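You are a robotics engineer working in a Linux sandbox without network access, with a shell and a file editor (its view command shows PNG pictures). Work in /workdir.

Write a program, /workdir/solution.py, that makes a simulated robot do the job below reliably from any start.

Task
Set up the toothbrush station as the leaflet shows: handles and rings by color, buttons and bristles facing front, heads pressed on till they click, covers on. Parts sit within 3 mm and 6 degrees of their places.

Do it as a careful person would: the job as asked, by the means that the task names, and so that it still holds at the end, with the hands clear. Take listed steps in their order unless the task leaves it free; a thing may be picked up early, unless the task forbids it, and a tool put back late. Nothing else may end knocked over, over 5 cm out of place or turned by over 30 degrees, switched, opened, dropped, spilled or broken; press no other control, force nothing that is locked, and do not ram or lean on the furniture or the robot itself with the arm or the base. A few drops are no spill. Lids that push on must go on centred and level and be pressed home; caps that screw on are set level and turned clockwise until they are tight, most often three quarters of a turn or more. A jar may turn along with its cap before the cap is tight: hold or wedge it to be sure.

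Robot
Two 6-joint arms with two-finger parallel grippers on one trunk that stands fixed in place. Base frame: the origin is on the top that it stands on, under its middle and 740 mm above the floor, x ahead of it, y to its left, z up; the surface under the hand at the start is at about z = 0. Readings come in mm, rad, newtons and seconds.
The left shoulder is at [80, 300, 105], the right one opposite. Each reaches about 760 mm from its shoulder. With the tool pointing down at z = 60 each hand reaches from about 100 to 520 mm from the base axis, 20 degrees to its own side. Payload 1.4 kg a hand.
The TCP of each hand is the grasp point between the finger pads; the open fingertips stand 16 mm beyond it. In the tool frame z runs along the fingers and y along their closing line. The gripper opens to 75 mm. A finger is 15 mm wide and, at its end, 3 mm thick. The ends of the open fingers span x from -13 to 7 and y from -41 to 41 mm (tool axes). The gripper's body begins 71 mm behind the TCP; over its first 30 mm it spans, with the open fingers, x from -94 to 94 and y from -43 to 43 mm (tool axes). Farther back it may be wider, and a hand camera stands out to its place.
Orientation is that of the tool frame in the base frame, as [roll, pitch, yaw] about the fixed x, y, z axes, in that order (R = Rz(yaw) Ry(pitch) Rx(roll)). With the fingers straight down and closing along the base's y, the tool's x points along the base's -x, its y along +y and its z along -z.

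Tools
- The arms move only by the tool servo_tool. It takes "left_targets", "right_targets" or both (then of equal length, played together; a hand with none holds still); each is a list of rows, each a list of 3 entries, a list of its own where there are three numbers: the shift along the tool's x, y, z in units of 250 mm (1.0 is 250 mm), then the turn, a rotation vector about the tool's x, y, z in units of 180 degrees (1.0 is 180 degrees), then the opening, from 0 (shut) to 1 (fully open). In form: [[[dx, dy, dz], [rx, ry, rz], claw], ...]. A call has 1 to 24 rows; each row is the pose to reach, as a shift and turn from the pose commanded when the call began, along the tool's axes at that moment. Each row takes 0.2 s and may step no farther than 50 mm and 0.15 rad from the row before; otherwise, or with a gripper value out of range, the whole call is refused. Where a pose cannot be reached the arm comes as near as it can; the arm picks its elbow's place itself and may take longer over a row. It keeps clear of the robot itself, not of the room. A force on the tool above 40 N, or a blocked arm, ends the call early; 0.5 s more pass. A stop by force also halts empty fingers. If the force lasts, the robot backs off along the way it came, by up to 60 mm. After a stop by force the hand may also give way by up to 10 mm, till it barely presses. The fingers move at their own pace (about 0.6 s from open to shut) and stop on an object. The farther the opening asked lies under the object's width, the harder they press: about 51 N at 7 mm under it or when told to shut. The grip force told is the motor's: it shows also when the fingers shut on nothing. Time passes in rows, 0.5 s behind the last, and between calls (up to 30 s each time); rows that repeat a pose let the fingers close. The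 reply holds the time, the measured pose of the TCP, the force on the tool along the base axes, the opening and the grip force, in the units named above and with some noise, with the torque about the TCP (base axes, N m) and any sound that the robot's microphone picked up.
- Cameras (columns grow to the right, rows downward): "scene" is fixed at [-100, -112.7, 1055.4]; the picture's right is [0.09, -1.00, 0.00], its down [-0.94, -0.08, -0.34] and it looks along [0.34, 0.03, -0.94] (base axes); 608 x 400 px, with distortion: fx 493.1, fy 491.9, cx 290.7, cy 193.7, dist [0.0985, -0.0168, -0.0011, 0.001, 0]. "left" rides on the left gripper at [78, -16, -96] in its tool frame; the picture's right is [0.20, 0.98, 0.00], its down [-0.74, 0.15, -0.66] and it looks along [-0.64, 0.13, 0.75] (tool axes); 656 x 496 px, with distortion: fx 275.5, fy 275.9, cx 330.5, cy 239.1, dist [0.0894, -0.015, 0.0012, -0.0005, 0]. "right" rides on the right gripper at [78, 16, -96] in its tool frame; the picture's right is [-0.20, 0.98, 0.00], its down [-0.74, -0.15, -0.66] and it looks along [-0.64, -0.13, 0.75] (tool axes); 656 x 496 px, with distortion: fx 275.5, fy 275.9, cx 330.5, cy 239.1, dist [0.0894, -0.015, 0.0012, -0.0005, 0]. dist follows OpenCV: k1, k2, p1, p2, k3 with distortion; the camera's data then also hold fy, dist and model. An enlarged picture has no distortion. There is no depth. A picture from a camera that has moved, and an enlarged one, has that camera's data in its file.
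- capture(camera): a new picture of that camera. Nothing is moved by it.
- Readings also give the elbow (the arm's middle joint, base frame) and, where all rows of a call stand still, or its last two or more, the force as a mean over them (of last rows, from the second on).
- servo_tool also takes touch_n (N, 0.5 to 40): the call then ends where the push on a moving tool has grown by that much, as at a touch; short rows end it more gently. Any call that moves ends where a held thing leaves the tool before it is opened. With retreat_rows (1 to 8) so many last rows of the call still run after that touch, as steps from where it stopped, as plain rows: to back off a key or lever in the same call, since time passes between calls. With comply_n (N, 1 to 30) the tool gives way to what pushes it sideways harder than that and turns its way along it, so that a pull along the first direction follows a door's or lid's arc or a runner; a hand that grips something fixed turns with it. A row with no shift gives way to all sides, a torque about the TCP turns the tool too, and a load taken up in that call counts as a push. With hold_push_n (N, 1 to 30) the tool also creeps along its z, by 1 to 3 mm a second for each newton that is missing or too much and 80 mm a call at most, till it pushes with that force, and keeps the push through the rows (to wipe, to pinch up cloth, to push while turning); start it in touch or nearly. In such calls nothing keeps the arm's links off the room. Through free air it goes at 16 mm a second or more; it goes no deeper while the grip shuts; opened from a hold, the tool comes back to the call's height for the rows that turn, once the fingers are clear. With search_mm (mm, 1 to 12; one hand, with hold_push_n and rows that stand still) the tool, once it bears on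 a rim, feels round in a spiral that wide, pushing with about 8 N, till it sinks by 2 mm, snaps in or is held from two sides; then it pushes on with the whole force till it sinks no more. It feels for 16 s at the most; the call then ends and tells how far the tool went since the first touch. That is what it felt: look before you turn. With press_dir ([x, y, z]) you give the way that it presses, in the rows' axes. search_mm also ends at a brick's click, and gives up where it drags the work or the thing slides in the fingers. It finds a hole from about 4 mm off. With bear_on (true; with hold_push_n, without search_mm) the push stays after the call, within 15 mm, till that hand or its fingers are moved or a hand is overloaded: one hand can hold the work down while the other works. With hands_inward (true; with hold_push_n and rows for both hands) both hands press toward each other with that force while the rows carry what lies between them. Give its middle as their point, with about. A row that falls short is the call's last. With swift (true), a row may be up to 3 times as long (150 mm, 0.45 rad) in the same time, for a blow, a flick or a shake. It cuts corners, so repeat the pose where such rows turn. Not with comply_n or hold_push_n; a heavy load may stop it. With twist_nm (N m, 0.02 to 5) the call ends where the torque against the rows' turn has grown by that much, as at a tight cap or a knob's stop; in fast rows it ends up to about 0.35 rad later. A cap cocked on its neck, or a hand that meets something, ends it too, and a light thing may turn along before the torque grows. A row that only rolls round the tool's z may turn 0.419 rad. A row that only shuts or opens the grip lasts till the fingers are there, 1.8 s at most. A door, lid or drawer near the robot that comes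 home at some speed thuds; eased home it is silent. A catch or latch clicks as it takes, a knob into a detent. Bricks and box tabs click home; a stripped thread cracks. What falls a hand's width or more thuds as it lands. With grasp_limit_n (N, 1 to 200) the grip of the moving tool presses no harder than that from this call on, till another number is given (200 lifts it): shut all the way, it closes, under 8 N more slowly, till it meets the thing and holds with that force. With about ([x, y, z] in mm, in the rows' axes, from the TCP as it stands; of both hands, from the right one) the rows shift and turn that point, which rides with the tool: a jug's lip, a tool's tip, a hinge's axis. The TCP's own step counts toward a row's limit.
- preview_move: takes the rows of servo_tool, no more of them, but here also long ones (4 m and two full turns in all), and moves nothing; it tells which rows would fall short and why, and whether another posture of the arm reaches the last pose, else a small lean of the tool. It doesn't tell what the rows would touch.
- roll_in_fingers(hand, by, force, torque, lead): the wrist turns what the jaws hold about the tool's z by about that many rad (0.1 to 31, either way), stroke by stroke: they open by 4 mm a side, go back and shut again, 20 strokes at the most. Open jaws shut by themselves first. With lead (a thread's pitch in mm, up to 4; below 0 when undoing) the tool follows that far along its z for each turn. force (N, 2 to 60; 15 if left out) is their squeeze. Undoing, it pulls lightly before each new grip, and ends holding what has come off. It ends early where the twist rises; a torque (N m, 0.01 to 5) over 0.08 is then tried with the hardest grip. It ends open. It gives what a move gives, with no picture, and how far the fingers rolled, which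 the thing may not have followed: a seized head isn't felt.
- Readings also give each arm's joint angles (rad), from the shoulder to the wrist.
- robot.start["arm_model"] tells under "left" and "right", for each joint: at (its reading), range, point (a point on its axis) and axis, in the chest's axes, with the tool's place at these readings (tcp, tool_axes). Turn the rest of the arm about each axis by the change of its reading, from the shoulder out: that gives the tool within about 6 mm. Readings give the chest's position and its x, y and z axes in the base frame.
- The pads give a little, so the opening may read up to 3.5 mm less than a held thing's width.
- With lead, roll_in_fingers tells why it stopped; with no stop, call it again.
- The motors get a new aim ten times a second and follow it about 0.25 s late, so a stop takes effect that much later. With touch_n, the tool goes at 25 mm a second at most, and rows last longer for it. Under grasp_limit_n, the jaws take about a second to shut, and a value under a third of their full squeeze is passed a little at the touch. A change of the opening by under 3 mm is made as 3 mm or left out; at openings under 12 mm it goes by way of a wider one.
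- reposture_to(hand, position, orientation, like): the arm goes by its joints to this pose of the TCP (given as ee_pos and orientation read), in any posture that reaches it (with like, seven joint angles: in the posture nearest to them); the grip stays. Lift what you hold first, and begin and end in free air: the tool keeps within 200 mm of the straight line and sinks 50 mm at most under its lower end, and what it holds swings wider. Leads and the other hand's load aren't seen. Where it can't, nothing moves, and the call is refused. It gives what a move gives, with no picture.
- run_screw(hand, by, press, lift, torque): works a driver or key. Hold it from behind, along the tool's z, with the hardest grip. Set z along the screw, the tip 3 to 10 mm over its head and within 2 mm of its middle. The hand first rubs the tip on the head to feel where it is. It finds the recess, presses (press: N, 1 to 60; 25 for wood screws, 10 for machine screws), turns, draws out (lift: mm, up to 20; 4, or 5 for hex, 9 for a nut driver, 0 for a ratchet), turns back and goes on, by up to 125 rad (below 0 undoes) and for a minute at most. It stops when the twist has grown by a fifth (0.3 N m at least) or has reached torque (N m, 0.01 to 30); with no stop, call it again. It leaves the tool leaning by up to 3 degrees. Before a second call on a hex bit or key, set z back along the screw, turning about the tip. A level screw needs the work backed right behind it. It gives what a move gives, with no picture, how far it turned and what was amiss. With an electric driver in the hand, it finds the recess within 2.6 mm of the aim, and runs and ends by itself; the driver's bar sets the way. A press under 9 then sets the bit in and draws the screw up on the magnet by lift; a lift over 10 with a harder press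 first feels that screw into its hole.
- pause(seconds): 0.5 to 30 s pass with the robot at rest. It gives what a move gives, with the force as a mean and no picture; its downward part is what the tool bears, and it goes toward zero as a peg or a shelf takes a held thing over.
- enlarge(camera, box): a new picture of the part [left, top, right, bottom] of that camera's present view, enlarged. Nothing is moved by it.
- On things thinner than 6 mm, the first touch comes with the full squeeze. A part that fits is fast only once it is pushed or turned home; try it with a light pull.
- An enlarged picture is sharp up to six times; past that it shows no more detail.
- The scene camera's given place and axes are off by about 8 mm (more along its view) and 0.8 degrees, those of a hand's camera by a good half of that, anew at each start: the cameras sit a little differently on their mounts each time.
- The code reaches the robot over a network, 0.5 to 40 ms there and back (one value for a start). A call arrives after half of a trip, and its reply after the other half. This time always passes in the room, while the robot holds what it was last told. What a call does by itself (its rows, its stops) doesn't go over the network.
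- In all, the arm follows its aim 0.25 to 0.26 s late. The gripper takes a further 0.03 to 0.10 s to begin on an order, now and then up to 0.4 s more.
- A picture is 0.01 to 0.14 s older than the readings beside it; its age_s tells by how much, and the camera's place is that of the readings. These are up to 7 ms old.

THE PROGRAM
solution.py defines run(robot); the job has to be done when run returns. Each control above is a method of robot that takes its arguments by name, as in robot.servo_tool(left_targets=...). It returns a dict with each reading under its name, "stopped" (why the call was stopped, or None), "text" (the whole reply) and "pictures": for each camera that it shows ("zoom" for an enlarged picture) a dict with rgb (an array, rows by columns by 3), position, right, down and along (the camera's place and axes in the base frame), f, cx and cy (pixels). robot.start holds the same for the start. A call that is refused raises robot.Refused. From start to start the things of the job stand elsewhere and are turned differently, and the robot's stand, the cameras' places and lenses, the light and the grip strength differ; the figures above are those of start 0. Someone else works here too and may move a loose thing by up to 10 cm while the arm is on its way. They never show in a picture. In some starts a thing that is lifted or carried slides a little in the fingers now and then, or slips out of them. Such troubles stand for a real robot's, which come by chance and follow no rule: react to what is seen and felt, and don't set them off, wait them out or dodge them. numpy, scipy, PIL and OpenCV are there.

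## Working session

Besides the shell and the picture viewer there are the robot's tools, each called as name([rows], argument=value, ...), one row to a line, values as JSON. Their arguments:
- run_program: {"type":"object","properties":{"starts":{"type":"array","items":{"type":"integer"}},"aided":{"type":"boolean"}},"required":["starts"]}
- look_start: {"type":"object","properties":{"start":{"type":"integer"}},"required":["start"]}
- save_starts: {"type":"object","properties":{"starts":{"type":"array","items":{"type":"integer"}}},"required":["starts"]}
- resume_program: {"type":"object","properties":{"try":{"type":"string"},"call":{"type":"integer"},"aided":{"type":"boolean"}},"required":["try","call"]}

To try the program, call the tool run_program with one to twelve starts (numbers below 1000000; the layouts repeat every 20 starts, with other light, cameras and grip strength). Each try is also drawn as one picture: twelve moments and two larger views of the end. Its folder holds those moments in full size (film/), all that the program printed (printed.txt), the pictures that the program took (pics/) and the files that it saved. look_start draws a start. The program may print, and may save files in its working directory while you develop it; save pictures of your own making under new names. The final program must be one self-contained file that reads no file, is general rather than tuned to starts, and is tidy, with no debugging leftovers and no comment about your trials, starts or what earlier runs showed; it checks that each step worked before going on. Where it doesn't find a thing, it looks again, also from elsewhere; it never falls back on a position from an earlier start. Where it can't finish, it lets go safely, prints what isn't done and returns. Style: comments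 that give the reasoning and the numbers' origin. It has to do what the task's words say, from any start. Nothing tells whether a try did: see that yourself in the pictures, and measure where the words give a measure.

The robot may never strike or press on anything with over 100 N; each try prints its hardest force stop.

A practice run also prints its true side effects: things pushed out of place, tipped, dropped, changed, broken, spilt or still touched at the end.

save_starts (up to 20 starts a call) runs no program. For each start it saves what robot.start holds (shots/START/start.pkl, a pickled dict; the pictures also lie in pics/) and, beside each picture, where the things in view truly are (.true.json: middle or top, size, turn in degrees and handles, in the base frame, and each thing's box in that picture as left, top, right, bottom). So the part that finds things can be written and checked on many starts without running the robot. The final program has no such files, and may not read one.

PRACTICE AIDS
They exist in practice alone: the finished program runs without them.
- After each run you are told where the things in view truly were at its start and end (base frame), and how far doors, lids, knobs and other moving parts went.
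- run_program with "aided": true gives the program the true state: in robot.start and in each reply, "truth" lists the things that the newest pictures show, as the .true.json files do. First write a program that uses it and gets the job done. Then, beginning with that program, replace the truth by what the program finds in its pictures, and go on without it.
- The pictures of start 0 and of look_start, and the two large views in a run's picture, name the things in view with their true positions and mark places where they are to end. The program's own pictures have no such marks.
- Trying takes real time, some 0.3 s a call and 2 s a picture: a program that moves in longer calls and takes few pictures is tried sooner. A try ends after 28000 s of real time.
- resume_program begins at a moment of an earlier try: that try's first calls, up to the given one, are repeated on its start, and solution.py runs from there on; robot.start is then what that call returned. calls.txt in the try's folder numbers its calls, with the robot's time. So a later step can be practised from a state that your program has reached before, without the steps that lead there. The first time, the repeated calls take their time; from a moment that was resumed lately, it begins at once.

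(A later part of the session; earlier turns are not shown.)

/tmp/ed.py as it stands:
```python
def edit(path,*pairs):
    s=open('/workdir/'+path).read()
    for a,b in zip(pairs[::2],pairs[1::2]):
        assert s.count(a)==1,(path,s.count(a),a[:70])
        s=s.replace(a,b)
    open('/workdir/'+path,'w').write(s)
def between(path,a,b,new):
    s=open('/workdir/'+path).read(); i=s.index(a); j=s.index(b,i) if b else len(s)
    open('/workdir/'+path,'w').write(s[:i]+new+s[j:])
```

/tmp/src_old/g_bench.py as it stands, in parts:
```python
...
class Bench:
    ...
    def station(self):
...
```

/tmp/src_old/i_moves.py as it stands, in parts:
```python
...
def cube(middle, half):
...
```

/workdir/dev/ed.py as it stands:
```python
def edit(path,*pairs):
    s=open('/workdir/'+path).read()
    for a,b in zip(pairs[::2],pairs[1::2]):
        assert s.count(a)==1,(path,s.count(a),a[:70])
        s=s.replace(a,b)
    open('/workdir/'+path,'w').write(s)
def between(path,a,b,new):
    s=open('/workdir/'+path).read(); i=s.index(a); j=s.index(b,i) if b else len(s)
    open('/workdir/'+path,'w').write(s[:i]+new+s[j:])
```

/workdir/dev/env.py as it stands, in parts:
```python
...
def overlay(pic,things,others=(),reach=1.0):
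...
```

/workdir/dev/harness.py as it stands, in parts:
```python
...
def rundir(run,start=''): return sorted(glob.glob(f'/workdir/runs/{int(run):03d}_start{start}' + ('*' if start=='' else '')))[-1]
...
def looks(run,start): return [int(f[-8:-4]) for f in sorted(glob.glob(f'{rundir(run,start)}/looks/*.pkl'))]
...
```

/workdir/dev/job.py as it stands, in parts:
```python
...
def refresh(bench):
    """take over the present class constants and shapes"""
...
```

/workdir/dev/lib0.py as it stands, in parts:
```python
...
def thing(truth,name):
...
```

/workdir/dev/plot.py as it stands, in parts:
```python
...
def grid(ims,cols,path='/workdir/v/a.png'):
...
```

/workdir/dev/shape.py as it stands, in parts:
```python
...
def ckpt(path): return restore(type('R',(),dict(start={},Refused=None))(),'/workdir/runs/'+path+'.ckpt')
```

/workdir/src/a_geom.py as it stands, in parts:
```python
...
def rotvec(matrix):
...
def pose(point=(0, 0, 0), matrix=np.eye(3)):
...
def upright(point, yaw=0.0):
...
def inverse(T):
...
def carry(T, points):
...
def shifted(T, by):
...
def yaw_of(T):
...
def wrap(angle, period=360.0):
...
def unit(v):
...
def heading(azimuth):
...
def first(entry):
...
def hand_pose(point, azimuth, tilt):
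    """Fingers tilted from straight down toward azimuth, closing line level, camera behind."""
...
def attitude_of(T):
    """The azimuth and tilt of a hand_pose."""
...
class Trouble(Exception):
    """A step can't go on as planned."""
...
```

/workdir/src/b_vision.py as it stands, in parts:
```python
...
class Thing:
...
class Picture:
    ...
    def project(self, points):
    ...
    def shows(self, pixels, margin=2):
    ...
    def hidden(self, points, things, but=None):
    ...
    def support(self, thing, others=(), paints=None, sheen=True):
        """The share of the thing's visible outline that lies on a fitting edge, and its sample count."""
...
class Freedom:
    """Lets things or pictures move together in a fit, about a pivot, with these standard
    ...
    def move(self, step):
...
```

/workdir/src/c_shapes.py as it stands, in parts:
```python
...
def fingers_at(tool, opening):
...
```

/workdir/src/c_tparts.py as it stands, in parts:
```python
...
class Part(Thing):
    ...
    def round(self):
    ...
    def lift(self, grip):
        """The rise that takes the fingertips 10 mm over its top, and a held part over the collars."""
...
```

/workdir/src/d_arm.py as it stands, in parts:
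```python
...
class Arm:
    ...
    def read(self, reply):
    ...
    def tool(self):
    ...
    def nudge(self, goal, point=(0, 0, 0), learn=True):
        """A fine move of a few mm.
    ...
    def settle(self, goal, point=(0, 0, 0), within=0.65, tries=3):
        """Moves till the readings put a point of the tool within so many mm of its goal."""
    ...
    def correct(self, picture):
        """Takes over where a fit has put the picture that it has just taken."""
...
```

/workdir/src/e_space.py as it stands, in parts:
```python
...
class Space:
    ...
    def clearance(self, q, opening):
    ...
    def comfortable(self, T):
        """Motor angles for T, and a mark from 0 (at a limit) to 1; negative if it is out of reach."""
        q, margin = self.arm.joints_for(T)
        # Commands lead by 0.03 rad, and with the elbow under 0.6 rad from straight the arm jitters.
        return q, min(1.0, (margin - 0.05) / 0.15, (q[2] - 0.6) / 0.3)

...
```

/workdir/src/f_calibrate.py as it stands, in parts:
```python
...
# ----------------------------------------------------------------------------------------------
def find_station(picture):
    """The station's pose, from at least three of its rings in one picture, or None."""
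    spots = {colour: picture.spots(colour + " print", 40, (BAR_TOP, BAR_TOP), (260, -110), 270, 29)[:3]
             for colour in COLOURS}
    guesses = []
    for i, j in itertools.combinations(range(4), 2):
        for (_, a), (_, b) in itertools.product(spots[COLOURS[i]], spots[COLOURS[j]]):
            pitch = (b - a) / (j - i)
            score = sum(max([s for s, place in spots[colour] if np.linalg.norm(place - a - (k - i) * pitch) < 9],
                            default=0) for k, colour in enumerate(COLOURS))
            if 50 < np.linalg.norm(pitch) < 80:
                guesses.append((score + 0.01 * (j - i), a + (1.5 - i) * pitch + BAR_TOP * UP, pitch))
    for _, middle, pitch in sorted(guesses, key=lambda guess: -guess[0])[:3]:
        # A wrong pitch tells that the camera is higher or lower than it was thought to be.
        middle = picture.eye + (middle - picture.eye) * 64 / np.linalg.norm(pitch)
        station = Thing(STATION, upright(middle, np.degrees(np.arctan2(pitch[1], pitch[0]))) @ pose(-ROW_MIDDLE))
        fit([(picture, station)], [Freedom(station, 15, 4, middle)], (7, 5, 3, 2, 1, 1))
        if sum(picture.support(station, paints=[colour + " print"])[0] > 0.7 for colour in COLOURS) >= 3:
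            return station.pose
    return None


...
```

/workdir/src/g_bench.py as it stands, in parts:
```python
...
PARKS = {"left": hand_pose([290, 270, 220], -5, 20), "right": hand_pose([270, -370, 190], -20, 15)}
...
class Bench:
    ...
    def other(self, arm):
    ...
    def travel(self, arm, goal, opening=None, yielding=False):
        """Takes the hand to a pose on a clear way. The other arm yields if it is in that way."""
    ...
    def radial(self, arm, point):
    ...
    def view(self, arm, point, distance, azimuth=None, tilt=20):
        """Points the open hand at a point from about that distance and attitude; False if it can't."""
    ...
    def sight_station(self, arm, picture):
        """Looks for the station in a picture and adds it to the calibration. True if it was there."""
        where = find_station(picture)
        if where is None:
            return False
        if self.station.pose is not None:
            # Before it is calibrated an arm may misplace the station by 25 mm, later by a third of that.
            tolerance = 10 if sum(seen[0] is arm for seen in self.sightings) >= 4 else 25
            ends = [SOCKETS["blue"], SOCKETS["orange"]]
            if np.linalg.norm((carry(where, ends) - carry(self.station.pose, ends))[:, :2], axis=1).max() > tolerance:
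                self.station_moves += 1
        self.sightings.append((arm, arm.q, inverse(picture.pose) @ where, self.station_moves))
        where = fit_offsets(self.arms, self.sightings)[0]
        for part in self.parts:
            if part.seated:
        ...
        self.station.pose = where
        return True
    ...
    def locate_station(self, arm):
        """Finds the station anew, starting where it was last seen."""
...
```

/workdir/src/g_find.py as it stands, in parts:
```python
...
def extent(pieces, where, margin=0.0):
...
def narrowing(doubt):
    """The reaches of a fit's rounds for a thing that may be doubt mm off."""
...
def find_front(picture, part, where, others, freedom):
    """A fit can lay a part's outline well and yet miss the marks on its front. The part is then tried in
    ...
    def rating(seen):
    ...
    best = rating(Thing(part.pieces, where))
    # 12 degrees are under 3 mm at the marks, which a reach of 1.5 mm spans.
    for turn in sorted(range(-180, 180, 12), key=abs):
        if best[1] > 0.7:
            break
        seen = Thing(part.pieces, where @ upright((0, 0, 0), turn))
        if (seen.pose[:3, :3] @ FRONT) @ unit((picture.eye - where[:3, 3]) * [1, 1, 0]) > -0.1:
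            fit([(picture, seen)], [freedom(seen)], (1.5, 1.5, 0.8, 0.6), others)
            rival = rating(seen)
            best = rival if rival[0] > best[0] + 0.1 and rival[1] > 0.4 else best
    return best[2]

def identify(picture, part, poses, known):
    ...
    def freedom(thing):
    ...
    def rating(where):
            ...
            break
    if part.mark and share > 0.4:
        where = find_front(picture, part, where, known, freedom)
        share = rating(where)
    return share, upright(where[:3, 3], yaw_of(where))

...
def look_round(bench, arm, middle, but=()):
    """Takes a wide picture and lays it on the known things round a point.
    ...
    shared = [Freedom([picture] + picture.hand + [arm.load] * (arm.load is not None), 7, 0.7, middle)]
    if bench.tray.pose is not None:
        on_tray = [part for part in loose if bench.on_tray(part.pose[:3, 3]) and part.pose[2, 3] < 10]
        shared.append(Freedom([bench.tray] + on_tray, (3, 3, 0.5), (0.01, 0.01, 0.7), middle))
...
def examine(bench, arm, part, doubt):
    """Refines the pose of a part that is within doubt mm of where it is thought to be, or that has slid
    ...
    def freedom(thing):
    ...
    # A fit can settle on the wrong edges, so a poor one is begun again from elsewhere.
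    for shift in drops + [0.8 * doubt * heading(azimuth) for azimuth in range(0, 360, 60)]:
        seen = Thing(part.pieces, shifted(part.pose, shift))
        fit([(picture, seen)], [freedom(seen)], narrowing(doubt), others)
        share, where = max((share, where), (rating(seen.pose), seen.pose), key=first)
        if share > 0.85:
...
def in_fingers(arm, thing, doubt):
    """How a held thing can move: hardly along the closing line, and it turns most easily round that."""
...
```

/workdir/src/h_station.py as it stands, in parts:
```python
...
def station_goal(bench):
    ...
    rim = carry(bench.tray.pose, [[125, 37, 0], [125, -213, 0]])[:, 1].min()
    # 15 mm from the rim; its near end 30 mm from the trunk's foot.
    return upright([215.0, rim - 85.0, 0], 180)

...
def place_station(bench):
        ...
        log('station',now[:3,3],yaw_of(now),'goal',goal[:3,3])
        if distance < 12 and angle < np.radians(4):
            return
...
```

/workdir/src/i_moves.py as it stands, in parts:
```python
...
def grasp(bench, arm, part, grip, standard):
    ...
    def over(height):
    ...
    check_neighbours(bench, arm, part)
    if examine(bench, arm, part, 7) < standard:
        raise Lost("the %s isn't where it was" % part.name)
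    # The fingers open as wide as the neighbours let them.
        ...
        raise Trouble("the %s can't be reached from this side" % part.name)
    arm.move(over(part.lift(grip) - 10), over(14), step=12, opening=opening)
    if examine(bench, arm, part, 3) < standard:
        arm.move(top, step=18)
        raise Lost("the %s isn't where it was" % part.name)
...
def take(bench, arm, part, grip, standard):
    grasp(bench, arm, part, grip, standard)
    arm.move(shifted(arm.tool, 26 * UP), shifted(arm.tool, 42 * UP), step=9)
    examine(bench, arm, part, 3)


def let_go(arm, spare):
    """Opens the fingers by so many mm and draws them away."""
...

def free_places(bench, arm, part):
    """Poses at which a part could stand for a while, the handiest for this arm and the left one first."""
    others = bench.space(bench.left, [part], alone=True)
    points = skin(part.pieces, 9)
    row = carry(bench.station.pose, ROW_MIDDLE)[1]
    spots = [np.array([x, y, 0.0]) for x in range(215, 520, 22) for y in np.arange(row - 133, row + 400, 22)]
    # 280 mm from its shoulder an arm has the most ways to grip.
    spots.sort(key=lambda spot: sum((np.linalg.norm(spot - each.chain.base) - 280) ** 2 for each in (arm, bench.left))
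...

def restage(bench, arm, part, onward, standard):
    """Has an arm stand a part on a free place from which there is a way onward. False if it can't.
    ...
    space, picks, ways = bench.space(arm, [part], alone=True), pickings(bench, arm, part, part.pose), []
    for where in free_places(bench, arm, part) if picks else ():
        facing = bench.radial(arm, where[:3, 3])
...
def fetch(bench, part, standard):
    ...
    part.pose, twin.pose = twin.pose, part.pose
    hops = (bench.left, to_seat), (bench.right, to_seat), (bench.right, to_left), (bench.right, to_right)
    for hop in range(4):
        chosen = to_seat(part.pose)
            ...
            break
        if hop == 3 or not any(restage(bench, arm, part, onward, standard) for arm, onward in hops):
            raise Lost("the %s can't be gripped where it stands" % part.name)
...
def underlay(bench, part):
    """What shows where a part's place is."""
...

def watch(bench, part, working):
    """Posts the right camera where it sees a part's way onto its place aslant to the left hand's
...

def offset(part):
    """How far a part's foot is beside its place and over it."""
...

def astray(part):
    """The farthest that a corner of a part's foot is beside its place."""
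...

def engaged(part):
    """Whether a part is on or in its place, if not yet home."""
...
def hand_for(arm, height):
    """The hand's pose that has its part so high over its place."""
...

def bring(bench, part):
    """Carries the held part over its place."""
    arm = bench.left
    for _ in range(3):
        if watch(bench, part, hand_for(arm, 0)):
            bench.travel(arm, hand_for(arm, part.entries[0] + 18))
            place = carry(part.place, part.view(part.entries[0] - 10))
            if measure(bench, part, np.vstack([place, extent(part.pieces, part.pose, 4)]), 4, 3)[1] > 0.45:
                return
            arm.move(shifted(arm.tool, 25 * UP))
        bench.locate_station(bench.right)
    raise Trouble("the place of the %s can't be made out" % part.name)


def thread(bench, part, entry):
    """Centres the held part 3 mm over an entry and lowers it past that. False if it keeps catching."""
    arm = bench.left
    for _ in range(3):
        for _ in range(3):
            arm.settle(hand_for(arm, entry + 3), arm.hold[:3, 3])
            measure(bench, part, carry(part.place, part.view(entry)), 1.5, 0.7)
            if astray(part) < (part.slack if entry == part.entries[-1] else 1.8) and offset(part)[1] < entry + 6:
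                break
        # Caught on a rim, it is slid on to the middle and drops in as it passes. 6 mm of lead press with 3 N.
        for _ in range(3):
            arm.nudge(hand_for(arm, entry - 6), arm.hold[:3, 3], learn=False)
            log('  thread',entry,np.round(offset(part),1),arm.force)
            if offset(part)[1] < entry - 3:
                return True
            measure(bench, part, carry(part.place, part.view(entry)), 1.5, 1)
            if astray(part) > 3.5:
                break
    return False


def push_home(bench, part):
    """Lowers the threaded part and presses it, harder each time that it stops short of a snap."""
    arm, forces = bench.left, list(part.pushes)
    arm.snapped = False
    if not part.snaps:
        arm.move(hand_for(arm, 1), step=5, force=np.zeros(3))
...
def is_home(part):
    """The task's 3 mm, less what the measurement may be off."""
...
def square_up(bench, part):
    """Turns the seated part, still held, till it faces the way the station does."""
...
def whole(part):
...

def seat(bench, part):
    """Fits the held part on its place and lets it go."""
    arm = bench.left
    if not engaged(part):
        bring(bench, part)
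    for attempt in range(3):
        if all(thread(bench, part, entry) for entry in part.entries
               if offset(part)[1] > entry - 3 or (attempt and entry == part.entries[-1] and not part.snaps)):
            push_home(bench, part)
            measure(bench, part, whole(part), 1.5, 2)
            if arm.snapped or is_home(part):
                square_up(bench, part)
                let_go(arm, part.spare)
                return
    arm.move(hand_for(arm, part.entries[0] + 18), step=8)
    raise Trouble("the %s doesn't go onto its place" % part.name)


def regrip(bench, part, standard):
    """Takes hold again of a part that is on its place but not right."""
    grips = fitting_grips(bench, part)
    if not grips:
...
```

View /workdir/v/a.png

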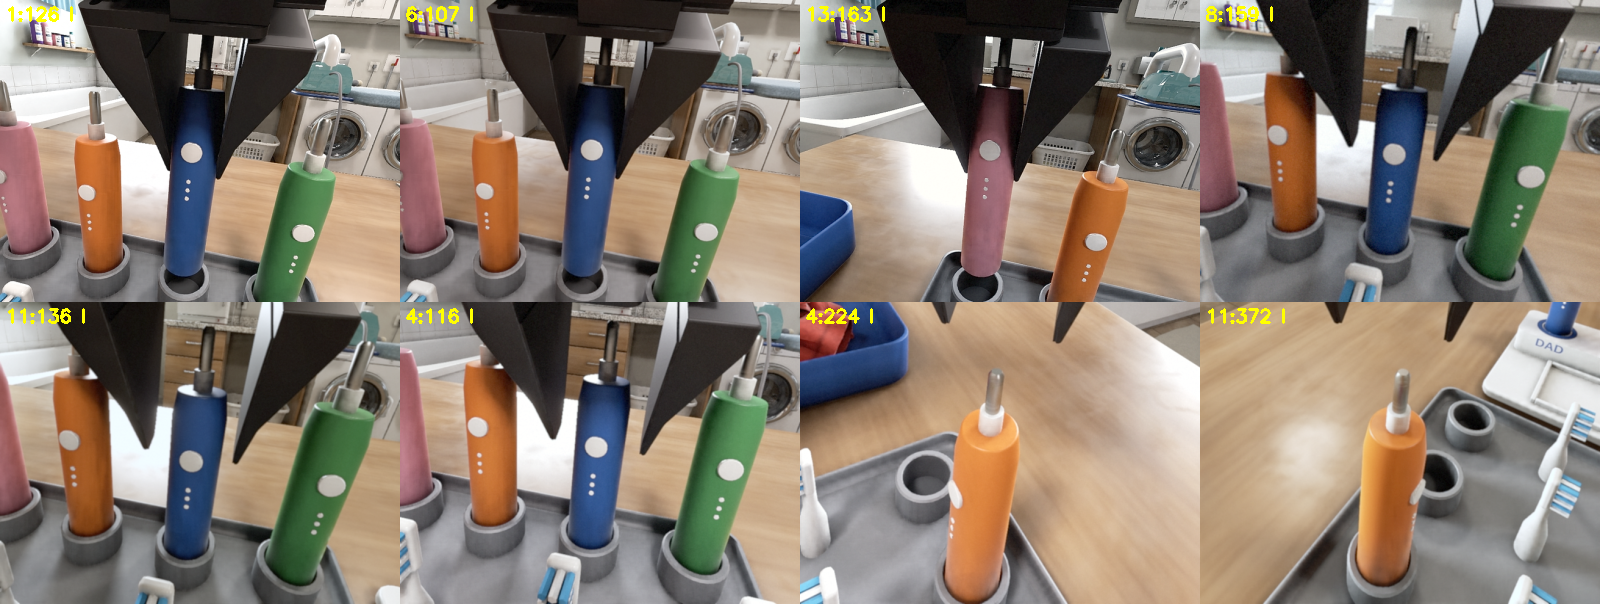

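```bash
cd /workdir; cat > /tmp/e3.py <<'E'
exec(open('/workdir/dev/ed.py').read())
edit('src/g_find.py','''unit((picture.eye - where[:3, 3]) * [1, 1, 0]) > -0.1:
            fit([(picture, seen)], [freedom(seen)], (1.5, 1.5, 0.8, 0.6), others)
            rival = rating(seen)
            best = rival if rival[0] > best[0] + 0.1 and rival[1] > 0.4 else best
''','''unit((picture.eye - where[:3, 3]) * [1, 1, 0]) > 0.25:
            spin = Freedom(seen, 0.01, (0.01, 0.01, 8), axes=where[:3, :3])
            fit([(picture, seen)], [freedom(seen), spin], (2.5, 1.5, 1.5, 0.8, 0.6), others)
            rival = rating(seen)
            best = rival if rival[0] > best[0] + 0.1 and rival[1] > 0.55 else best
''','which a reach of 1.5 mm spans','which the first reach spans')
E
python3 /tmp/e3.py; (python3 dev/reex.py 29 "1 2 3 4 5 6" handle 90 > /tmp/o1 &  python3 dev/reex.py 29 "7 8 10 11 12 13" handle 90 > /tmp/o2; wait); cat /tmp/o1 /tmp/o2;  (python3 dev/reex.py 29 "1 2 3 4 5 6" "^head" > /tmp/o1 &  python3 dev/reex.py 29 "7 10 11 12 13" "^head" > /tmp/o2; wait); cat /tmp/o1 /tmp/o2
```

```text
1 12 
2 16 171h 0.54>0.94 m1.00 yaw -89>-82 dz-20 0s; 211 0.49>0.59 m0.00 yaw -120>-35 dz-4 1s
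3 12 
4 12 116 0.89>0.76 m0.00 yaw -91>-1 dz0 1s; 224 0.82>0.93 m0.95 yaw 4>-92 dz-0 0s; 226 0.78>0.75 m0.71 yaw 4>-86 dz-0 1s; 231h 0.76>0.81 m0.57 yaw 4>-93 dz0 1s
5 16 125h 0.48>0.98 m1.00 yaw -87>-92 dz-21 0s; 172 0.57>0.64 m0.00 yaw 180>-89 dz-1 1s; 190h 0.82>0.80 m0.88 yaw 176>-114 dz-0 0s
6 12 
7 12 
8 12 159 0.76>0.64 m0.78 yaw -89>-88 dz0 0s; 194 0.87>0.68 m1.00 yaw -90>-89 dz0 0s; 267 0.82>0.68 m0.00 yaw -90>1 dz0 1s
10 16 135 0.82>0.77 m0.59 yaw -91>-91 dz-1 1s; 208 0.91>0.80 m0.56 yaw -92>-91 dz-0 1s; 252h 0.43>0.84 m1.00 yaw -92>-91 dz-25 1s; 450 0.88>0.81 m1.00 yaw -90>-90 dz-0 1s; 461 0.81>0.90 m0.92 yaw -90>-1 dz-0 0s
11 20 136 0.81>0.72 m0.00 yaw -93>-3 dz0 1s; 140h 0.39>0.93 m1.00 yaw -93>-90 dz-24 1s; 228 0.44>0.52 m0.00 yaw -120>-33 dz1 1s; 240 0.88>0.85 m0.70 yaw -118>-72 dz0 0s; 246h 0.98>0.93 m0.74 yaw -118>-69 dz-0 0s; 249 0.87>0.80 m0.75 yaw -149>-101 dz-0 0s; 372 0.77>0.84 m1.00 yaw 178>-92 dz-0 0s; 374 0.76>0.78 m0.95 yaw 179>-94 dz1 0s; 378h 0.66>0.79 m0.80 yaw 179>-91 dz0 0s
12 12 
13 12 
1 14 475 0.6>0.54 m0.43 yaw -58>-74 dz-3 2s; 484 0.55>0.91 m0.90 yaw -76>-91 dz0 0s; 490 0.59>0.81 m0.83 yaw -77>-91 dz-0 1s; 492 0.68>0.87 m0.99 yaw -78>-90 dz0 1s
2 14 549 0.88>0.86 m0.85 yaw -87>-87 dz-0 0s; 645 0.6>0.93 m0.97 yaw -76>-90 dz-0 1s; 681 0.52>0.91 m0.93 yaw -73>-90 dz-0 1s
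3 12 
4 12 
5 28 
6 12 480 0.85>0.83 m0.90 yaw -88>-88 dz-0 1s
7 14 387 0.54>0.49 m0.30 yaw -72>-86 dz-1 2s; 503 0.57>0.54 m0.39 yaw -104>-100 dz-0 2s
10 12 
11 14 591h 0.71>0.75 m0.73 yaw -103>-121 dz-0 2s; 673 0.84>0.84 m0.85 yaw -92>-92 dz-0 1s; 708 0.8>0.82 m0.91 yaw -95>-95 dz1 1s; 714h 0.4>0.88 m0.89 yaw -91>-92 dz-11 0s; 908 0.79>0.64 m0.56 yaw -118>-135 dz-2 2s; 917 0.13>0.13 m0.02 yaw -117>-120 dz0 1s
12 12 
13 13 413 0.56>0.88 m0.88 yaw -90>-92 dz3 1s
```

```bash
cd /workdir; cat > dev/ov.py <<'E'
# overlay of a re-run examine: ov.py run:start:n ...
exec(open('/workdir/dev/env.py').read())
import re
from plot import *
def log(*a): pass
ims=[]
for a in sys.argv[1:]:
    run,s,n=a.split(':'); run=int(run)
    L=open(f'{rundir(run,s)}/log.txt').read().splitlines(); b=ckpt(f'{run:03d}_start{s}/setup'); refresh(b)
    for i,l in enumerate(L):
        m=re.match(r'\s*examine (.*?) \[(.*?)\] (\S+) (\S+) moved \[(.*?)\] \[(.*?)\] (\S+) (\S+) (\d+)',l)
        if not m or m[9]!=n: continue
        part=next(p for p in b.parts if p.name==m[1]); pos,mv,tr=(np.array(m[k].split(),float) for k in (2,5,6)); pic=load(run,s,int(m[9]))
        held=L[i-1].startswith('  gripped')
        class A:
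            load=part if held else None; tool=pic.tool
            def look(s,*a): return pic
        class B: things=[]
        part.pose=P0=upright(pos-mv,float(m[3])-tr[2]); sh=examine(B,A(),part,7 if L[i-1].startswith(('  round','  scan')) else 3)
        print(a,round(sh,2),P0[:3,3],round(yaw_of(P0)),'->',part.pose[:3,3],round(yaw_of(part.pose)),[(t['yaw'],t['centre']) for t in pic.truth if t['name'].split()[0]==part.name.split()[0] and t['name'].split()[-1]==part.name.split()[-1]])
        u=pic.project(extent(part.pieces,part.pose,3)); lo=np.maximum(u.min(0),0).astype(int); hi=u.max(0).astype(int)
        im=overlay(pic,[part])[lo[1]:hi[1],lo[0]:hi[0]][::-1,::-1]; k=min(600/im.shape[0],260/im.shape[1]); im=cv2.resize(im,None,fx=k,fy=k); c=np.zeros((600,260,3),np.uint8); c[:im.shape[0],:im.shape[1]]=im; ims.append(c)
grid(ims,len(ims))
E
python3 dev/ov.py 29:4:116 29:11:136 29:11:240 29:1:475 29:7:387 29:7:503
```

```text
29:4:116 0.81 [406.11 154.71   2.5 ] -92 -> [407.91 153.76   2.31] -91 [(-90.0, [403.0, 160.0, 74.0])]
29:11:136 0.81 [355.83 153.19   3.64] -93 -> [355.25 152.41   2.8 ] -93 [(-90.0, [353.0, 160.0, 74.0])]
29:11:240 0.88 [334.75 237.7    4.15] -118 -> [334.44 237.28   2.71] -118 [(-115.0, [323.0, 243.0, 74.0])]
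29:1:475 0.54 [357.02 216.05   3.83] -90 -> [359.29 216.67   0.56] -74 []
29:7:387 0.49 [336.17 289.01   4.12] -89 -> [338.22 289.85   0.2 ] -86 []
29:7:503 0.54 [335.95 289.72   3.46] -88 -> [338.06 290.41   0.39] -100 []
```

View /workdir/v/a.png

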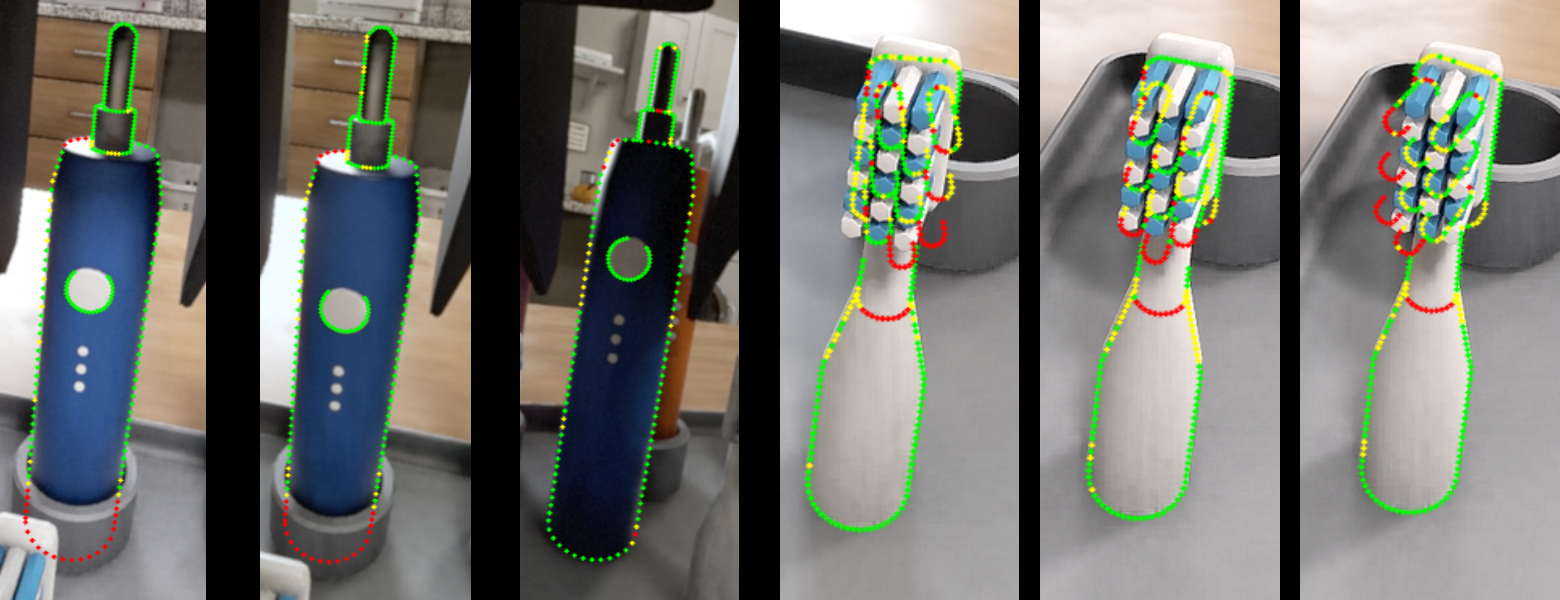

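```bash
cd /workdir; cat > /tmp/e4.py <<'E'
exec(open('/workdir/dev/ed.py').read())
edit('src/g_find.py','''        if best[1] > 0.7:
''','''        if best[1] > 0.82:
''',
'''    for shift in drops + [0.8 * doubt * heading(azimuth) for azimuth in range(0, 360, 60)]:
        seen = Thing(part.pieces, shifted(part.pose, shift))
        fit([(picture, seen)], [freedom(seen)], narrowing(doubt), others)
''','''    starts = [(drop, doubt) for drop in drops] + [(rise * UP, 0) for rise in (0, 2, -2)]
    for shift, reach in starts + [(0.8 * doubt * heading(azimuth), doubt) for azimuth in range(0, 360, 60)]:
        seen = Thing(part.pieces, shifted(part.pose, shift))
        fit([(picture, seen)], [freedom(seen)], narrowing(reach), others)
''',
'''    if bench.tray.pose is not None:
        on_tray''','''    # Only the station tells whether it is the tray or the camera that isn't where it was thought to be.
    if bench.tray.pose is not None and bench.station in near:
        on_tray''')
E
python3 /tmp/e4.py; (python3 dev/reex.py 29 "1 2 6" "^head" > /tmp/o1 &  python3 dev/reex.py 29 "7 11 13" "^head" > /tmp/o2; wait); cat /tmp/o1 /tmp/o2; (python3 dev/reex.py 29 "4 8" handle 90 > /tmp/o1 &  python3 dev/reex.py 29 "11" handle 90 > /tmp/o2; wait); cat /tmp/o1 /tmp/o2
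```

```text
1 14 475 0.6>0.87 m0.86 yaw -58>-91 dz1 0s; 484 0.55>0.90 m0.89 yaw -76>-91 dz0 0s; 490 0.59>0.87 m0.86 yaw -77>-91 dz0 0s; 492 0.68>0.87 m0.99 yaw -78>-90 dz0 1s
2 14 645 0.6>0.93 m0.97 yaw -76>-90 dz-0 1s; 681 0.52>0.90 m0.91 yaw -73>-90 dz0 0s
6 12 480 0.85>0.83 m0.90 yaw -88>-88 dz-0 1s
7 14 387 0.54>0.90 m0.88 yaw -72>-88 dz3 0s; 503 0.57>0.90 m0.89 yaw -104>-88 dz3 0s
11 14 591h 0.71>0.75 m0.73 yaw -103>-121 dz-0 2s; 673 0.84>0.84 m0.85 yaw -92>-92 dz-0 1s; 708 0.8>0.82 m0.91 yaw -95>-95 dz1 1s; 714h 0.4>0.88 m0.89 yaw -91>-92 dz-11 0s; 908 0.79>0.64 m0.57 yaw -118>-135 dz-2 2s; 917 0.13>0.13 m0.02 yaw -117>-120 dz0 1s
13 13 413 0.56>0.88 m0.88 yaw -90>-92 dz3 1s
4 12 116 0.89>0.76 m0.00 yaw -91>-1 dz0 1s; 224 0.82>0.93 m0.95 yaw 4>-92 dz-0 0s; 226 0.78>0.79 m0.95 yaw 4>-91 dz-0 1s; 231h 0.76>0.81 m0.57 yaw 4>-93 dz0 1s
8 12 159 0.76>0.64 m0.78 yaw -89>-88 dz0 1s; 194 0.87>0.68 m1.00 yaw -90>-89 dz0 1s; 267 0.82>0.68 m0.00 yaw -90>1 dz0 1s
11 20 136 0.81>0.72 m0.00 yaw -93>-3 dz0 1s; 140h 0.39>0.93 m1.00 yaw -93>-90 dz-24 1s; 228 0.44>0.52 m0.00 yaw -120>-33 dz1 1s; 249 0.87>0.83 m0.88 yaw -149>-101 dz-0 0s; 372 0.77>0.84 m1.00 yaw 178>-92 dz-0 0s; 374 0.76>0.79 m0.94 yaw 179>-94 dz0 0s; 378h 0.66>0.79 m0.80 yaw 179>-91 dz0 1s
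```

```bash
cd /workdir; python3 dev/ov.py 29:11:249 29:11:591 29:11:908 29:8:267 29:5:190; python3 dev/part.py 29 11 "head of the blue" 0 12 "examine|measure|plan|askew"
```

```text
29:11:249 0.83 [259.07 138.01  46.16] -149 -> [260.03 138.23  46.17] -149 [(-148.0, [249.0, 142.0, 118.0])]
29:11:591 0.75 [303.73 270.68  48.31] -103 -> [303.32 270.58  48.26] -121 []
29:11:908 0.64 [317.15 214.32  37.25] -119 -> [320.7  212.78  35.29] -135 []
29:8:267 0.7 [408.65 235.63   0.62] -89 -> [411.44 232.9   -1.25] -90 [(-90.0, [403.0, 220.0, 74.0])]
29:5:190 0.82 [300.66 193.84  45.56] 176 -> [300.47 192.59  45.05] 175 [(173.0, [312.0, 183.0, 115.0])]
 plan 3.47 ((90.0),(38.0)) ((-96.2),(38.5))
 examine head of the blue brush [304.3 272.8 4.3] -104.1 0.8 moved [10.5 2.7 2.3] [-0.2 0.7 -10.1] 0.81 False 584
 examine head of the blue brush [304.6 271.1 4.4] -102.3 1.3 moved [0.4 -1.7 0.1] [0 0.6 1.8] 0.83 False 586
 examine head of the blue brush [303.3 270.6 48.3] -102.8 3 moved [-0.5 -0.1 0] [0.1 2.1 -0.2] 0.71 True 591
 measure [0.8 6.4 41.6] [2.9 -0.2 0.3] moved [-1.2 0.4 1] [2.3 2.9 -3.9] [0 0 0] [1.7 2.6 -2.4] [[0.78,0.91],[0.66,0.95],[0.39,0.93]] 595
 measure [-1.4 0.3 18.3] [0.1 -0.6 0.2] moved [1.4 0.1 0.3] [-0.6 0.8 -1.1] [0 0 0] [-0.1 1.4 0] [[0.81,0.91],[0.79,0.97],[0.8,0.88]] 601
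 measure [0.1 0.1 20] [0.5 -1.1 0.9] moved [0.2 0 -0.2] [0.1 0.1 0.3] [0 0 0] [1.3 0.7 0.7] [[0.79,0.93],[0.77,0.98],[0.84,0.89]] 606
 measure [-0.2 0.8 -0.4] [-2 -1.6 -0.1] moved [0.6 -0.5 -1.8] [0.3 0.9 1.3] [0 0 0.1] [0.3 2.4 2.7] [[0.86,0.9],[0.96,0.79],[0.9,0.92]] 616
 askew -2.8
 measure [-0.4 0.9 -0.5] [-2.7 -1.7 2.6] moved [0 0 -0.1] [0.4 -0.1 0.2] [0 0 0] [0.6 0.7 0.2] [[0.87,0.94],[0.94,0.77],[0.87,0.89]] 619
 askew -0.1
 measure [-0.4 0.8 0.3] [-2 -0.7 1.5] moved [1.2 -0.9 0.2] [0.2 -0.5 -0.5] [0 0 0] [0.7 0.3 0.1] [[0.88,0.85],[0.98,0.86],[0.85,0.96]] 624
```

View /workdir/v/a.png

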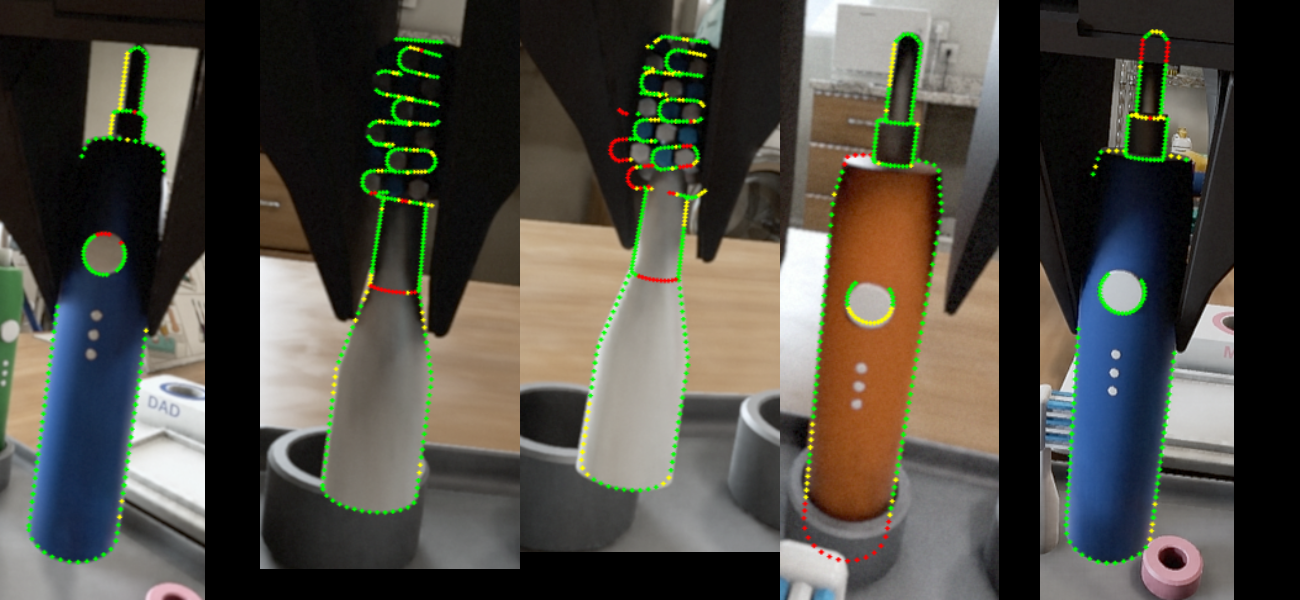

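```bash
cd /workdir; cat > /tmp/e5.py <<'E'
exec(open('/workdir/dev/ed.py').read())
edit('src/g_find.py','''    if part.mark and share > 0.4:
        where = find_front(picture, part, where, others, freedom)
        share = rating(where)
    log(''','''    # Between shut fingers the marks lie in the dark.
    if part.mark and share > 0.4 and not held:
        where = find_front(picture, part, where, others, freedom)
        share = rating(where)
    log(''')
edit('src/e_space.py','''        # Commands lead by 0.03 rad, and with the elbow under 0.6 rad from straight the arm jitters.
        return q, min(1.0, (margin - 0.05) / 0.15, (q[2] - 0.6) / 0.3)''','''        # Commands lead by 0.03 rad, and with the elbow 0.5 rad from straight only 16 mm of reach are left.
        return q, min(1.0, (margin - 0.05) / 0.15, (q[2] - 0.5) / 0.4)''')
edit('src/f_calibrate.py','''def find_station(picture):
    """The station's pose, from at least three of its rings in one picture, or None."""
''','''def find_station(picture, load=()):
    """The station's pose, from at least three of its rings in one picture, or None.

    load lists the things that stand on it, with their poses in its frame."""
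''','''        fit([(picture, station)], [Freedom(station, 15, 4, middle)], (7, 5, 3, 2, 1, 1))
        if sum(picture.support(station, paints=[colour + " print"])[0] > 0.7 for colour in COLOURS) >= 3:
''','''        things = [station] + [Thing(thing.pieces, station.pose @ thing.pose) for thing in load]
        fit([(picture, thing) for thing in things], [Freedom(things, 15, 4, middle)], (7, 5, 3, 2, 1, 1))
        # A handle leaves little of its ring in view, but stands in for it.
        shares = [max(picture.support(thing, things, [colour, colour + " print"])[0] for thing in things)
                  for colour in COLOURS]
        if sum(share > 0.7 for share in shares) >= 3:
''')
edit('src/g_bench.py','''        where = find_station(picture)
        if where is None:
            return False
''','''        where = find_station(picture, [Thing(part.pieces, inverse(self.station.pose) @ part.pose)
                                       for part in self.handles + self.sundries if part.seated])
        if where is None:
            return False
''')
edit('src/h_station.py','''    # 15 mm from the rim; its near end 30 mm from the trunk's foot.
    return upright([215.0, rim - 85.0, 0], 180)''','''    # 15 mm from the rim, and as near as keeps it 30 mm from the trunk's foot, which is 50 mm in radius.
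    beside = np.clip(15 - rim, 0, 50)
    return upright([135 + np.sqrt(80 ** 2 - beside ** 2), rim - 85.0, 0], 180)''',
'distance < 12 and','distance < 9 and')
edit('src/i_moves.py',
'''    if examine(bench, arm, part, 7) < standard:
''','''    if examine(bench, arm, part, 7) < standard - 0.1:
''',
'''    arm.move(over(part.lift(grip) - 10), over(14), step=12, opening=opening)
    if examine(bench, arm, part, 3) < standard:
''','''    arm.move(over(part.lift(grip) - 5), step=12, opening=opening)
    arm.settle(over(part.lift(grip) - 5), within=1.5, tries=2)
    if arm.move(over(14), step=9) or examine(bench, arm, part, 3) < standard:
''',
'''    arm.move(shifted(arm.tool, 26 * UP), shifted(arm.tool, 42 * UP), step=9)
    examine(bench, arm, part, 3)
''','''    clear = part.pose[2, 3] + 42
    # If it slides in the fingers as it is lifted, the hand has to go on by as much.
    for _ in range(3):
        if part.pose[2, 3] < clear - 7:
            arm.move(shifted(arm.tool, (clear - part.pose[2, 3]) * UP), step=9)
            examine(bench, arm, part, 3)
''',
'''def free_places(bench, arm, part):
    """Poses at which a part could stand for a while, the handiest for this arm and the left one first."""
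''','''def free_places(bench, arm, part, behind):
    """Poses at which a part could stand for a while, the handiest for this arm and the left one first.

    They lie in front of the row of brushes or beside it; behind lets them be on its far side too."""
''',
'''    spots = [np.array([x, y, 0.0]) for x in range(215, 520, 22) for y in np.arange(row - 133, row + 400, 22)]
''','''    spots = [np.array([x, y, 0.0]) for x in range(215, 520, 22) for y in row + 22 * np.arange(-6 * behind, 19)]
''',
'''def restage(bench, arm, part, onward, standard):''','''def restage(bench, arm, part, onward, behind, standard):''',
'''free_places(bench, arm, part) if picks else ():''','''free_places(bench, arm, part, behind) if picks else ():''',
'''    hops = (bench.left, to_seat), (bench.right, to_seat), (bench.right, to_left), (bench.right, to_right)
''','''    hops = ((bench.left, to_seat, False), (bench.right, to_seat, False), (bench.right, to_left, False),
            (bench.right, to_right, True))
''',
'''restage(bench, arm, part, onward, standard) for arm, onward in hops''','''restage(bench, arm, part, *way, standard) for arm, *way in hops''',
)
edit('src/j_job.py','free_places(bench, arm, part):','free_places(bench, arm, part, arm is bench.right):')
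between('src/i_moves.py','def watch(','def offset(','''def post(bench, part, working):
    """Takes the right camera to where it sees a part's way onto its place aslant to the left hand's
    pose working. False if there is no such spot."""
    arm = bench.right
    points = carry(part.place, np.outer([part.entries[-1] - 12, part.entries[0] + 15], UP))
    middle = points.mean(0)
    way = np.vstack([cube(point, np.array([16, 16, 8])) for point in np.linspace(*points, 4)])
    hand = fingers_at(working, 45) + [Thing(PALM + [CAMERAS["left"]], working)]
    blockers = [other for other in bench.parts if other.seated and other not in bench.stack(part)]
    facing = attitude_of(working)[0]

    def serves(T):
        lens = copy.copy(arm.lens)
        lens.pose, lens.hand = T @ arm.mount, fingers_at(T, 75) + [Thing(PALM, T)]
        sight = middle - lens.eye
        aslant = abs(wrap(np.degrees(np.arctan2(sight[1], sight[0])) - facing, 180))
        return (aslant > 28 and np.linalg.norm(sight) < 380 and lens.shows(lens.project(points), 40).all()
                and all(gap(T, failed)[0] > 50 for failed in arm.shunned)
                and not lens.hidden(way, []).any() and not lens.hidden(cube(middle, np.array([6, 6, 12])), blockers).any())

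    def options(slants, rises):
        for aslant, rise, distance, tilt, turn in itertools.product(slants, rises, (220, 260, 300, 340), (20, 32, 44, 56),
                                                                    (0, -25, 25)):
            azimuth = facing + 180 + aslant
            eye = middle + distance * (np.sin(np.radians(rise)) * UP - np.cos(np.radians(rise)) * heading(azimuth))
            T = hand_pose(eye, azimuth + turn, tilt) @ pose(-arm.mount[:3, 3])
            if abs(wrap(azimuth + turn - bench.radial(arm, T[:3, 3]))) < 100 and serves(T):
                yield abs(abs(aslant) - 45) / 40 + abs(distance - 260) / 200 + abs(rise - 22) / 50 + abs(turn) / 250, [T]

    arm.correction = np.eye(4)
    space = bench.space(arm, extra=hand + [Thing(PALM, shifted(working, 45 * UP))])
    if serves(arm.tool) and space.clearance(arm.q, 75) > 15:
        return True
    choice = (space.best(options((45, -45, 35, -35, 55, -55), (4, 13, 22, 32)), 75, least=15)
              or space.best(options((40, -40, 50, -50, 65, -65, 80, -80), (9, 18, 28, 38, 48)), 75, least=11))
    log('  post',choice and (round(choice.mark,2),choice.poses[0][:3,3],attitude_of(choice.poses[0])))
    bench.travel(arm, choice.poses[0] if choice else PARKS["right"], 75)
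    return choice is not None


def watch(bench, part, working):
    """Posts the right camera, if it can be, and lays its picture on what lies under a part's place.
    False if that isn't where it was."""
    arm, under = bench.right, underlay(bench, part)
    if not post(bench, part, working):
        return True
    middle = carry(part.place, part.entries[-1] * UP)
    look_round(bench, arm, middle)
    picture = arm.look(np.vstack([cube(middle - 20 * UP, 45), carry(part.place, part.view(0))]))
    fit([(picture, thing) for thing in under], [Freedom([picture] + picture.hand, 4, 0.4, middle)], narrowing(5),
        bench.things)
    arm.posted = max(picture.support(thing, bench.things)[0] for thing in under) > 0.45
    log('  watch',picture.eye-(arm.tool@arm.mount)[:3,3],round(max(picture.support(thing, bench.things)[0] for thing in under),2),picture.n)
    if arm.posted:
        arm.correct(picture)
    else:
        arm.shunned.append(arm.tool)
    return arm.posted


def measure(bench, part, points, doubt, loose):
    """Finds a part and what lies under it in enlarged pictures of the points, and corrects the arms by that.

    Each arm may be doubt mm off, and the part loose mm. Returns the part's best support, and the least
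    that it or its underlay has in any picture."""
    left, right = bench.arms
    arms = [left, right] if right.posted else [left]
    pictures = [arm.look(points) for arm in arms]
    stack, under, middle = bench.stack(part), underlay(bench, part), points.mean(0)
    groups = [[picture] + picture.hand + [part] * (arm.load is part) for arm, picture in zip(arms, pictures)]
    if right.posted:
        pictures[1].hand += pictures[0].hand
    movers = sum(groups, stack + [part])
    begun, trials = [mover.pose for mover in movers], []

    def restore(poses):
        for mover, where in zip(movers, poses):
            mover.pose = where

    def pooled(picture, things):
        shares, counts = np.array([picture.support(thing, bench.things) for thing in things]).T
        return shares @ counts / counts.sum() if counts.sum() >= 20 else np.nan

    # A fit that has settled on wrong edges is begun again with a wider search, and at last without the right camera.
    for doubt, loose, used in ((doubt, loose, 2), (9, loose, 2), (4, 9, 2), (doubt, loose, 1), (9, loose, 1)):
        restore(begun)
        freedoms = [in_fingers(left, part, loose) if left.load is part else Freedom(part, loose, loose)]
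        freedoms += [Freedom(group, doubt, 0.4, middle) for group in groups]
        if stack:
            # A handle has 2 degrees of play in its socket.
            freedoms.append(Freedom(stack, 0.3, (1, 1, 2), stack[0].pose[:3, 3]))
        fit([(picture, thing) for picture in pictures[:used] for thing in [part] + under], freedoms,
            narrowing(max(doubt, loose)), bench.things)
        shares = np.array([[pooled(picture, things) for picture in pictures[:used]] for things in ([part], under)])
        seen, worst = np.nan_to_num(shares).max(1), np.nan_to_num(shares, nan=1).min()
        trials.append((min(worst, seen.min()) * (1 if used == 2 else 0.7), seen[0], used, [mover.pose for mover in movers]))
        off = inverse(part.place) @ part.pose  # LOG
        log('  measure',off[:3,3],np.degrees(rotvec(off[:3,:3])),'moved',*[f.moved[:3].round(1) for f in freedoms],np.round(shares,2).tolist(),pictures[0].n)
        if trials[-1][0] > 0.55:
            break
    worst, seen, used, poses = max(trials, key=first)
    restore(poses if seen > 0.4 else begun)
    if left.load is part:
        left.hold = left.mount @ inverse(pictures[0].pose) @ part.pose
    for arm, picture in zip(arms, pictures):
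        arm.correct(picture)
    if used < len(arms) and worst > 0.45:
        right.posted = False
        right.shunned.append(right.tool)
    return seen, worst


''')
between('src/i_moves.py','def astray(','def engaged(','''def astray(part, aim):
    """The farthest that a corner of a part's foot is beside where it belongs, shifted by aim."""
    error, foot = inverse(shifted(part.place, aim)) @ part.pose, part.pieces[0].corners
    foot = np.zeros((1, 3)) if part.round else foot[foot[:, 2] == 0]
    return np.linalg.norm((carry(error, foot) - foot)[:, :2], axis=1).max()


''')
between('src/i_moves.py','def bring(','def push_home(','''def bring(bench, part):
    """Carries the held part over its place."""
    arm = bench.left
    for _ in range(3):
        if watch(bench, part, hand_for(arm, 0)):
            bench.travel(arm, hand_for(arm, part.entries[0] + 18))
            look_round(bench, arm, part.place[:3, 3])
            examine(bench, arm, part, 3)
            place = carry(part.place, part.view(part.entries[0] - 10))
            if measure(bench, part, np.vstack([place, extent(part.pieces, part.pose, 4)]), 3, 2)[1] > 0.45:
                return
            arm.move(shifted(arm.tool, 25 * UP))
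        bench.locate_station(bench.right)
    raise Trouble("the place of the %s can't be made out" % part.name)


def thread(bench, part, entry):
    """Centres the held part 3 mm over an entry and lowers it past that. False if it keeps catching."""
    arm, points = bench.left, carry(part.place, part.view(entry))
    inward = unit((arm.chain.base - part.place[:3, 3]) * [1, 1, 0])
    # Pressed on a rim, the soft arm skids away from its shoulder: a miss on the near side mends itself.
    # The later aims cover what the measurement may be off.
    for near, aside in ((0.5, 0), (1.3, 0), (0.5, 1.2), (0.5, -1.2), (2.6, 0), (-1.2, 0)):
        aim = near * inward + aside * np.cross(UP, inward)
        for _ in range(4):
            arm.settle(shifted(hand_for(arm, entry + 3), aim), arm.hold[:3, 3])
            if measure(bench, part, points, 1.5, 0.7)[1] < 0.4:
                return False
            if astray(part, aim) < (part.slack if entry == part.entries[-1] else 1.8) and offset(part)[1] < entry + 6:
                break
        # Caught on a rim, it is slid on to the middle and drops in as it passes. 6 mm of lead press with 3 N.
        for _ in range(2):
            arm.nudge(shifted(hand_for(arm, entry - 6), aim), arm.hold[:3, 3], learn=False)
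            log('  thread',entry,near,aside,np.round(offset(part),1),arm.force)
            if offset(part)[1] < entry - 3:
                return True
            measure(bench, part, points, 1.5, 1)
            if astray(part, aim) > 2.5:
                break
    return False


''')
between('src/i_moves.py','def seat(','def regrip(','''def seat(bench, part):
    """Fits the held part on its place and lets it go."""
    arm = bench.left
    for attempt in range(3):
        if not engaged(part):
            bring(bench, part)
        if all(thread(bench, part, entry) for entry in part.entries
               if offset(part)[1] > entry - 3 or (attempt and entry == part.entries[-1] and not part.snaps)):
            push_home(bench, part)
            measure(bench, part, whole(part), 1.5, 2)
            if arm.snapped or is_home(part):
                square_up(bench, part)
                let_go(arm, part.spare)
                return
        else:
            draw_off(arm)
    draw_off(arm)
    raise Trouble("the %s doesn't go onto its place" % part.name)


''')
edit('src/i_moves.py','''def bring(bench''','''def draw_off(arm):
    """Lifts the held part straight up, clear of its place."""
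    arm.move(shifted(arm.tool, max(arm.load.entries[0] + 18 - offset(arm.load)[1], 0) * UP), step=8)


def bring(bench''')
E
python3 /tmp/e5.py; cat > /tmp/t6.py <<'E'
exec(open('/workdir/dev/env.py').read())
for s,c,lo,hi in ((1,'p11',637,648),(10,'p17',1171,1182)):
    b=ckpt(f'029_start{s}/{c}'); refresh(b)
    ld=[Thing(p.pieces,inverse(b.station.pose)@p.pose) for p in b.handles+b.sundries if p.seated]
    for n in looks(29,s):
        if lo<n<hi:
            p=load(29,s,n); t=time.time(); w=find_station(p,ld); print(s,n,p.side,None if w is None else (w[:3,3],round(yaw_of(w))),b.station.pose[:3,3],round(time.time()-t,1))
E
python3 /tmp/t6.py
```

```text
1 639 right (array([227.17, -23.47,  -0.54]), 176) [226.8  -23.73   0.04] 1.4
1 641 right (array([225.54, -23.58,  -0.61]), 177) [226.8  -23.73   0.04] 0.9
1 643 right (array([224.48, -29.38,   1.01]), 176) [226.8  -23.73   0.04] 0.9
1 645 right (array([225.54, -25.38,  -1.71]), 177) [226.8  -23.73   0.04] 0.8
1 647 right (array([227.97, -22.55,   0.75]), 176) [226.8  -23.73   0.04] 0.9
10 1173 right (array([210.85, -15.7 ,   4.88]), -178) [210.41 -18.    -0.32] 1.0
10 1175 right (array([211.3, -17.7,   4.5]), -178) [210.41 -18.    -0.32] 1.2
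10 1177 right None [210.41 -18.    -0.32] 1.4
10 1179 right None [210.41 -18.    -0.32] 1.3
10 1181 right (array([208.61, -17.06,   5.23]), -178) [210.41 -18.    -0.32] 1.2
```

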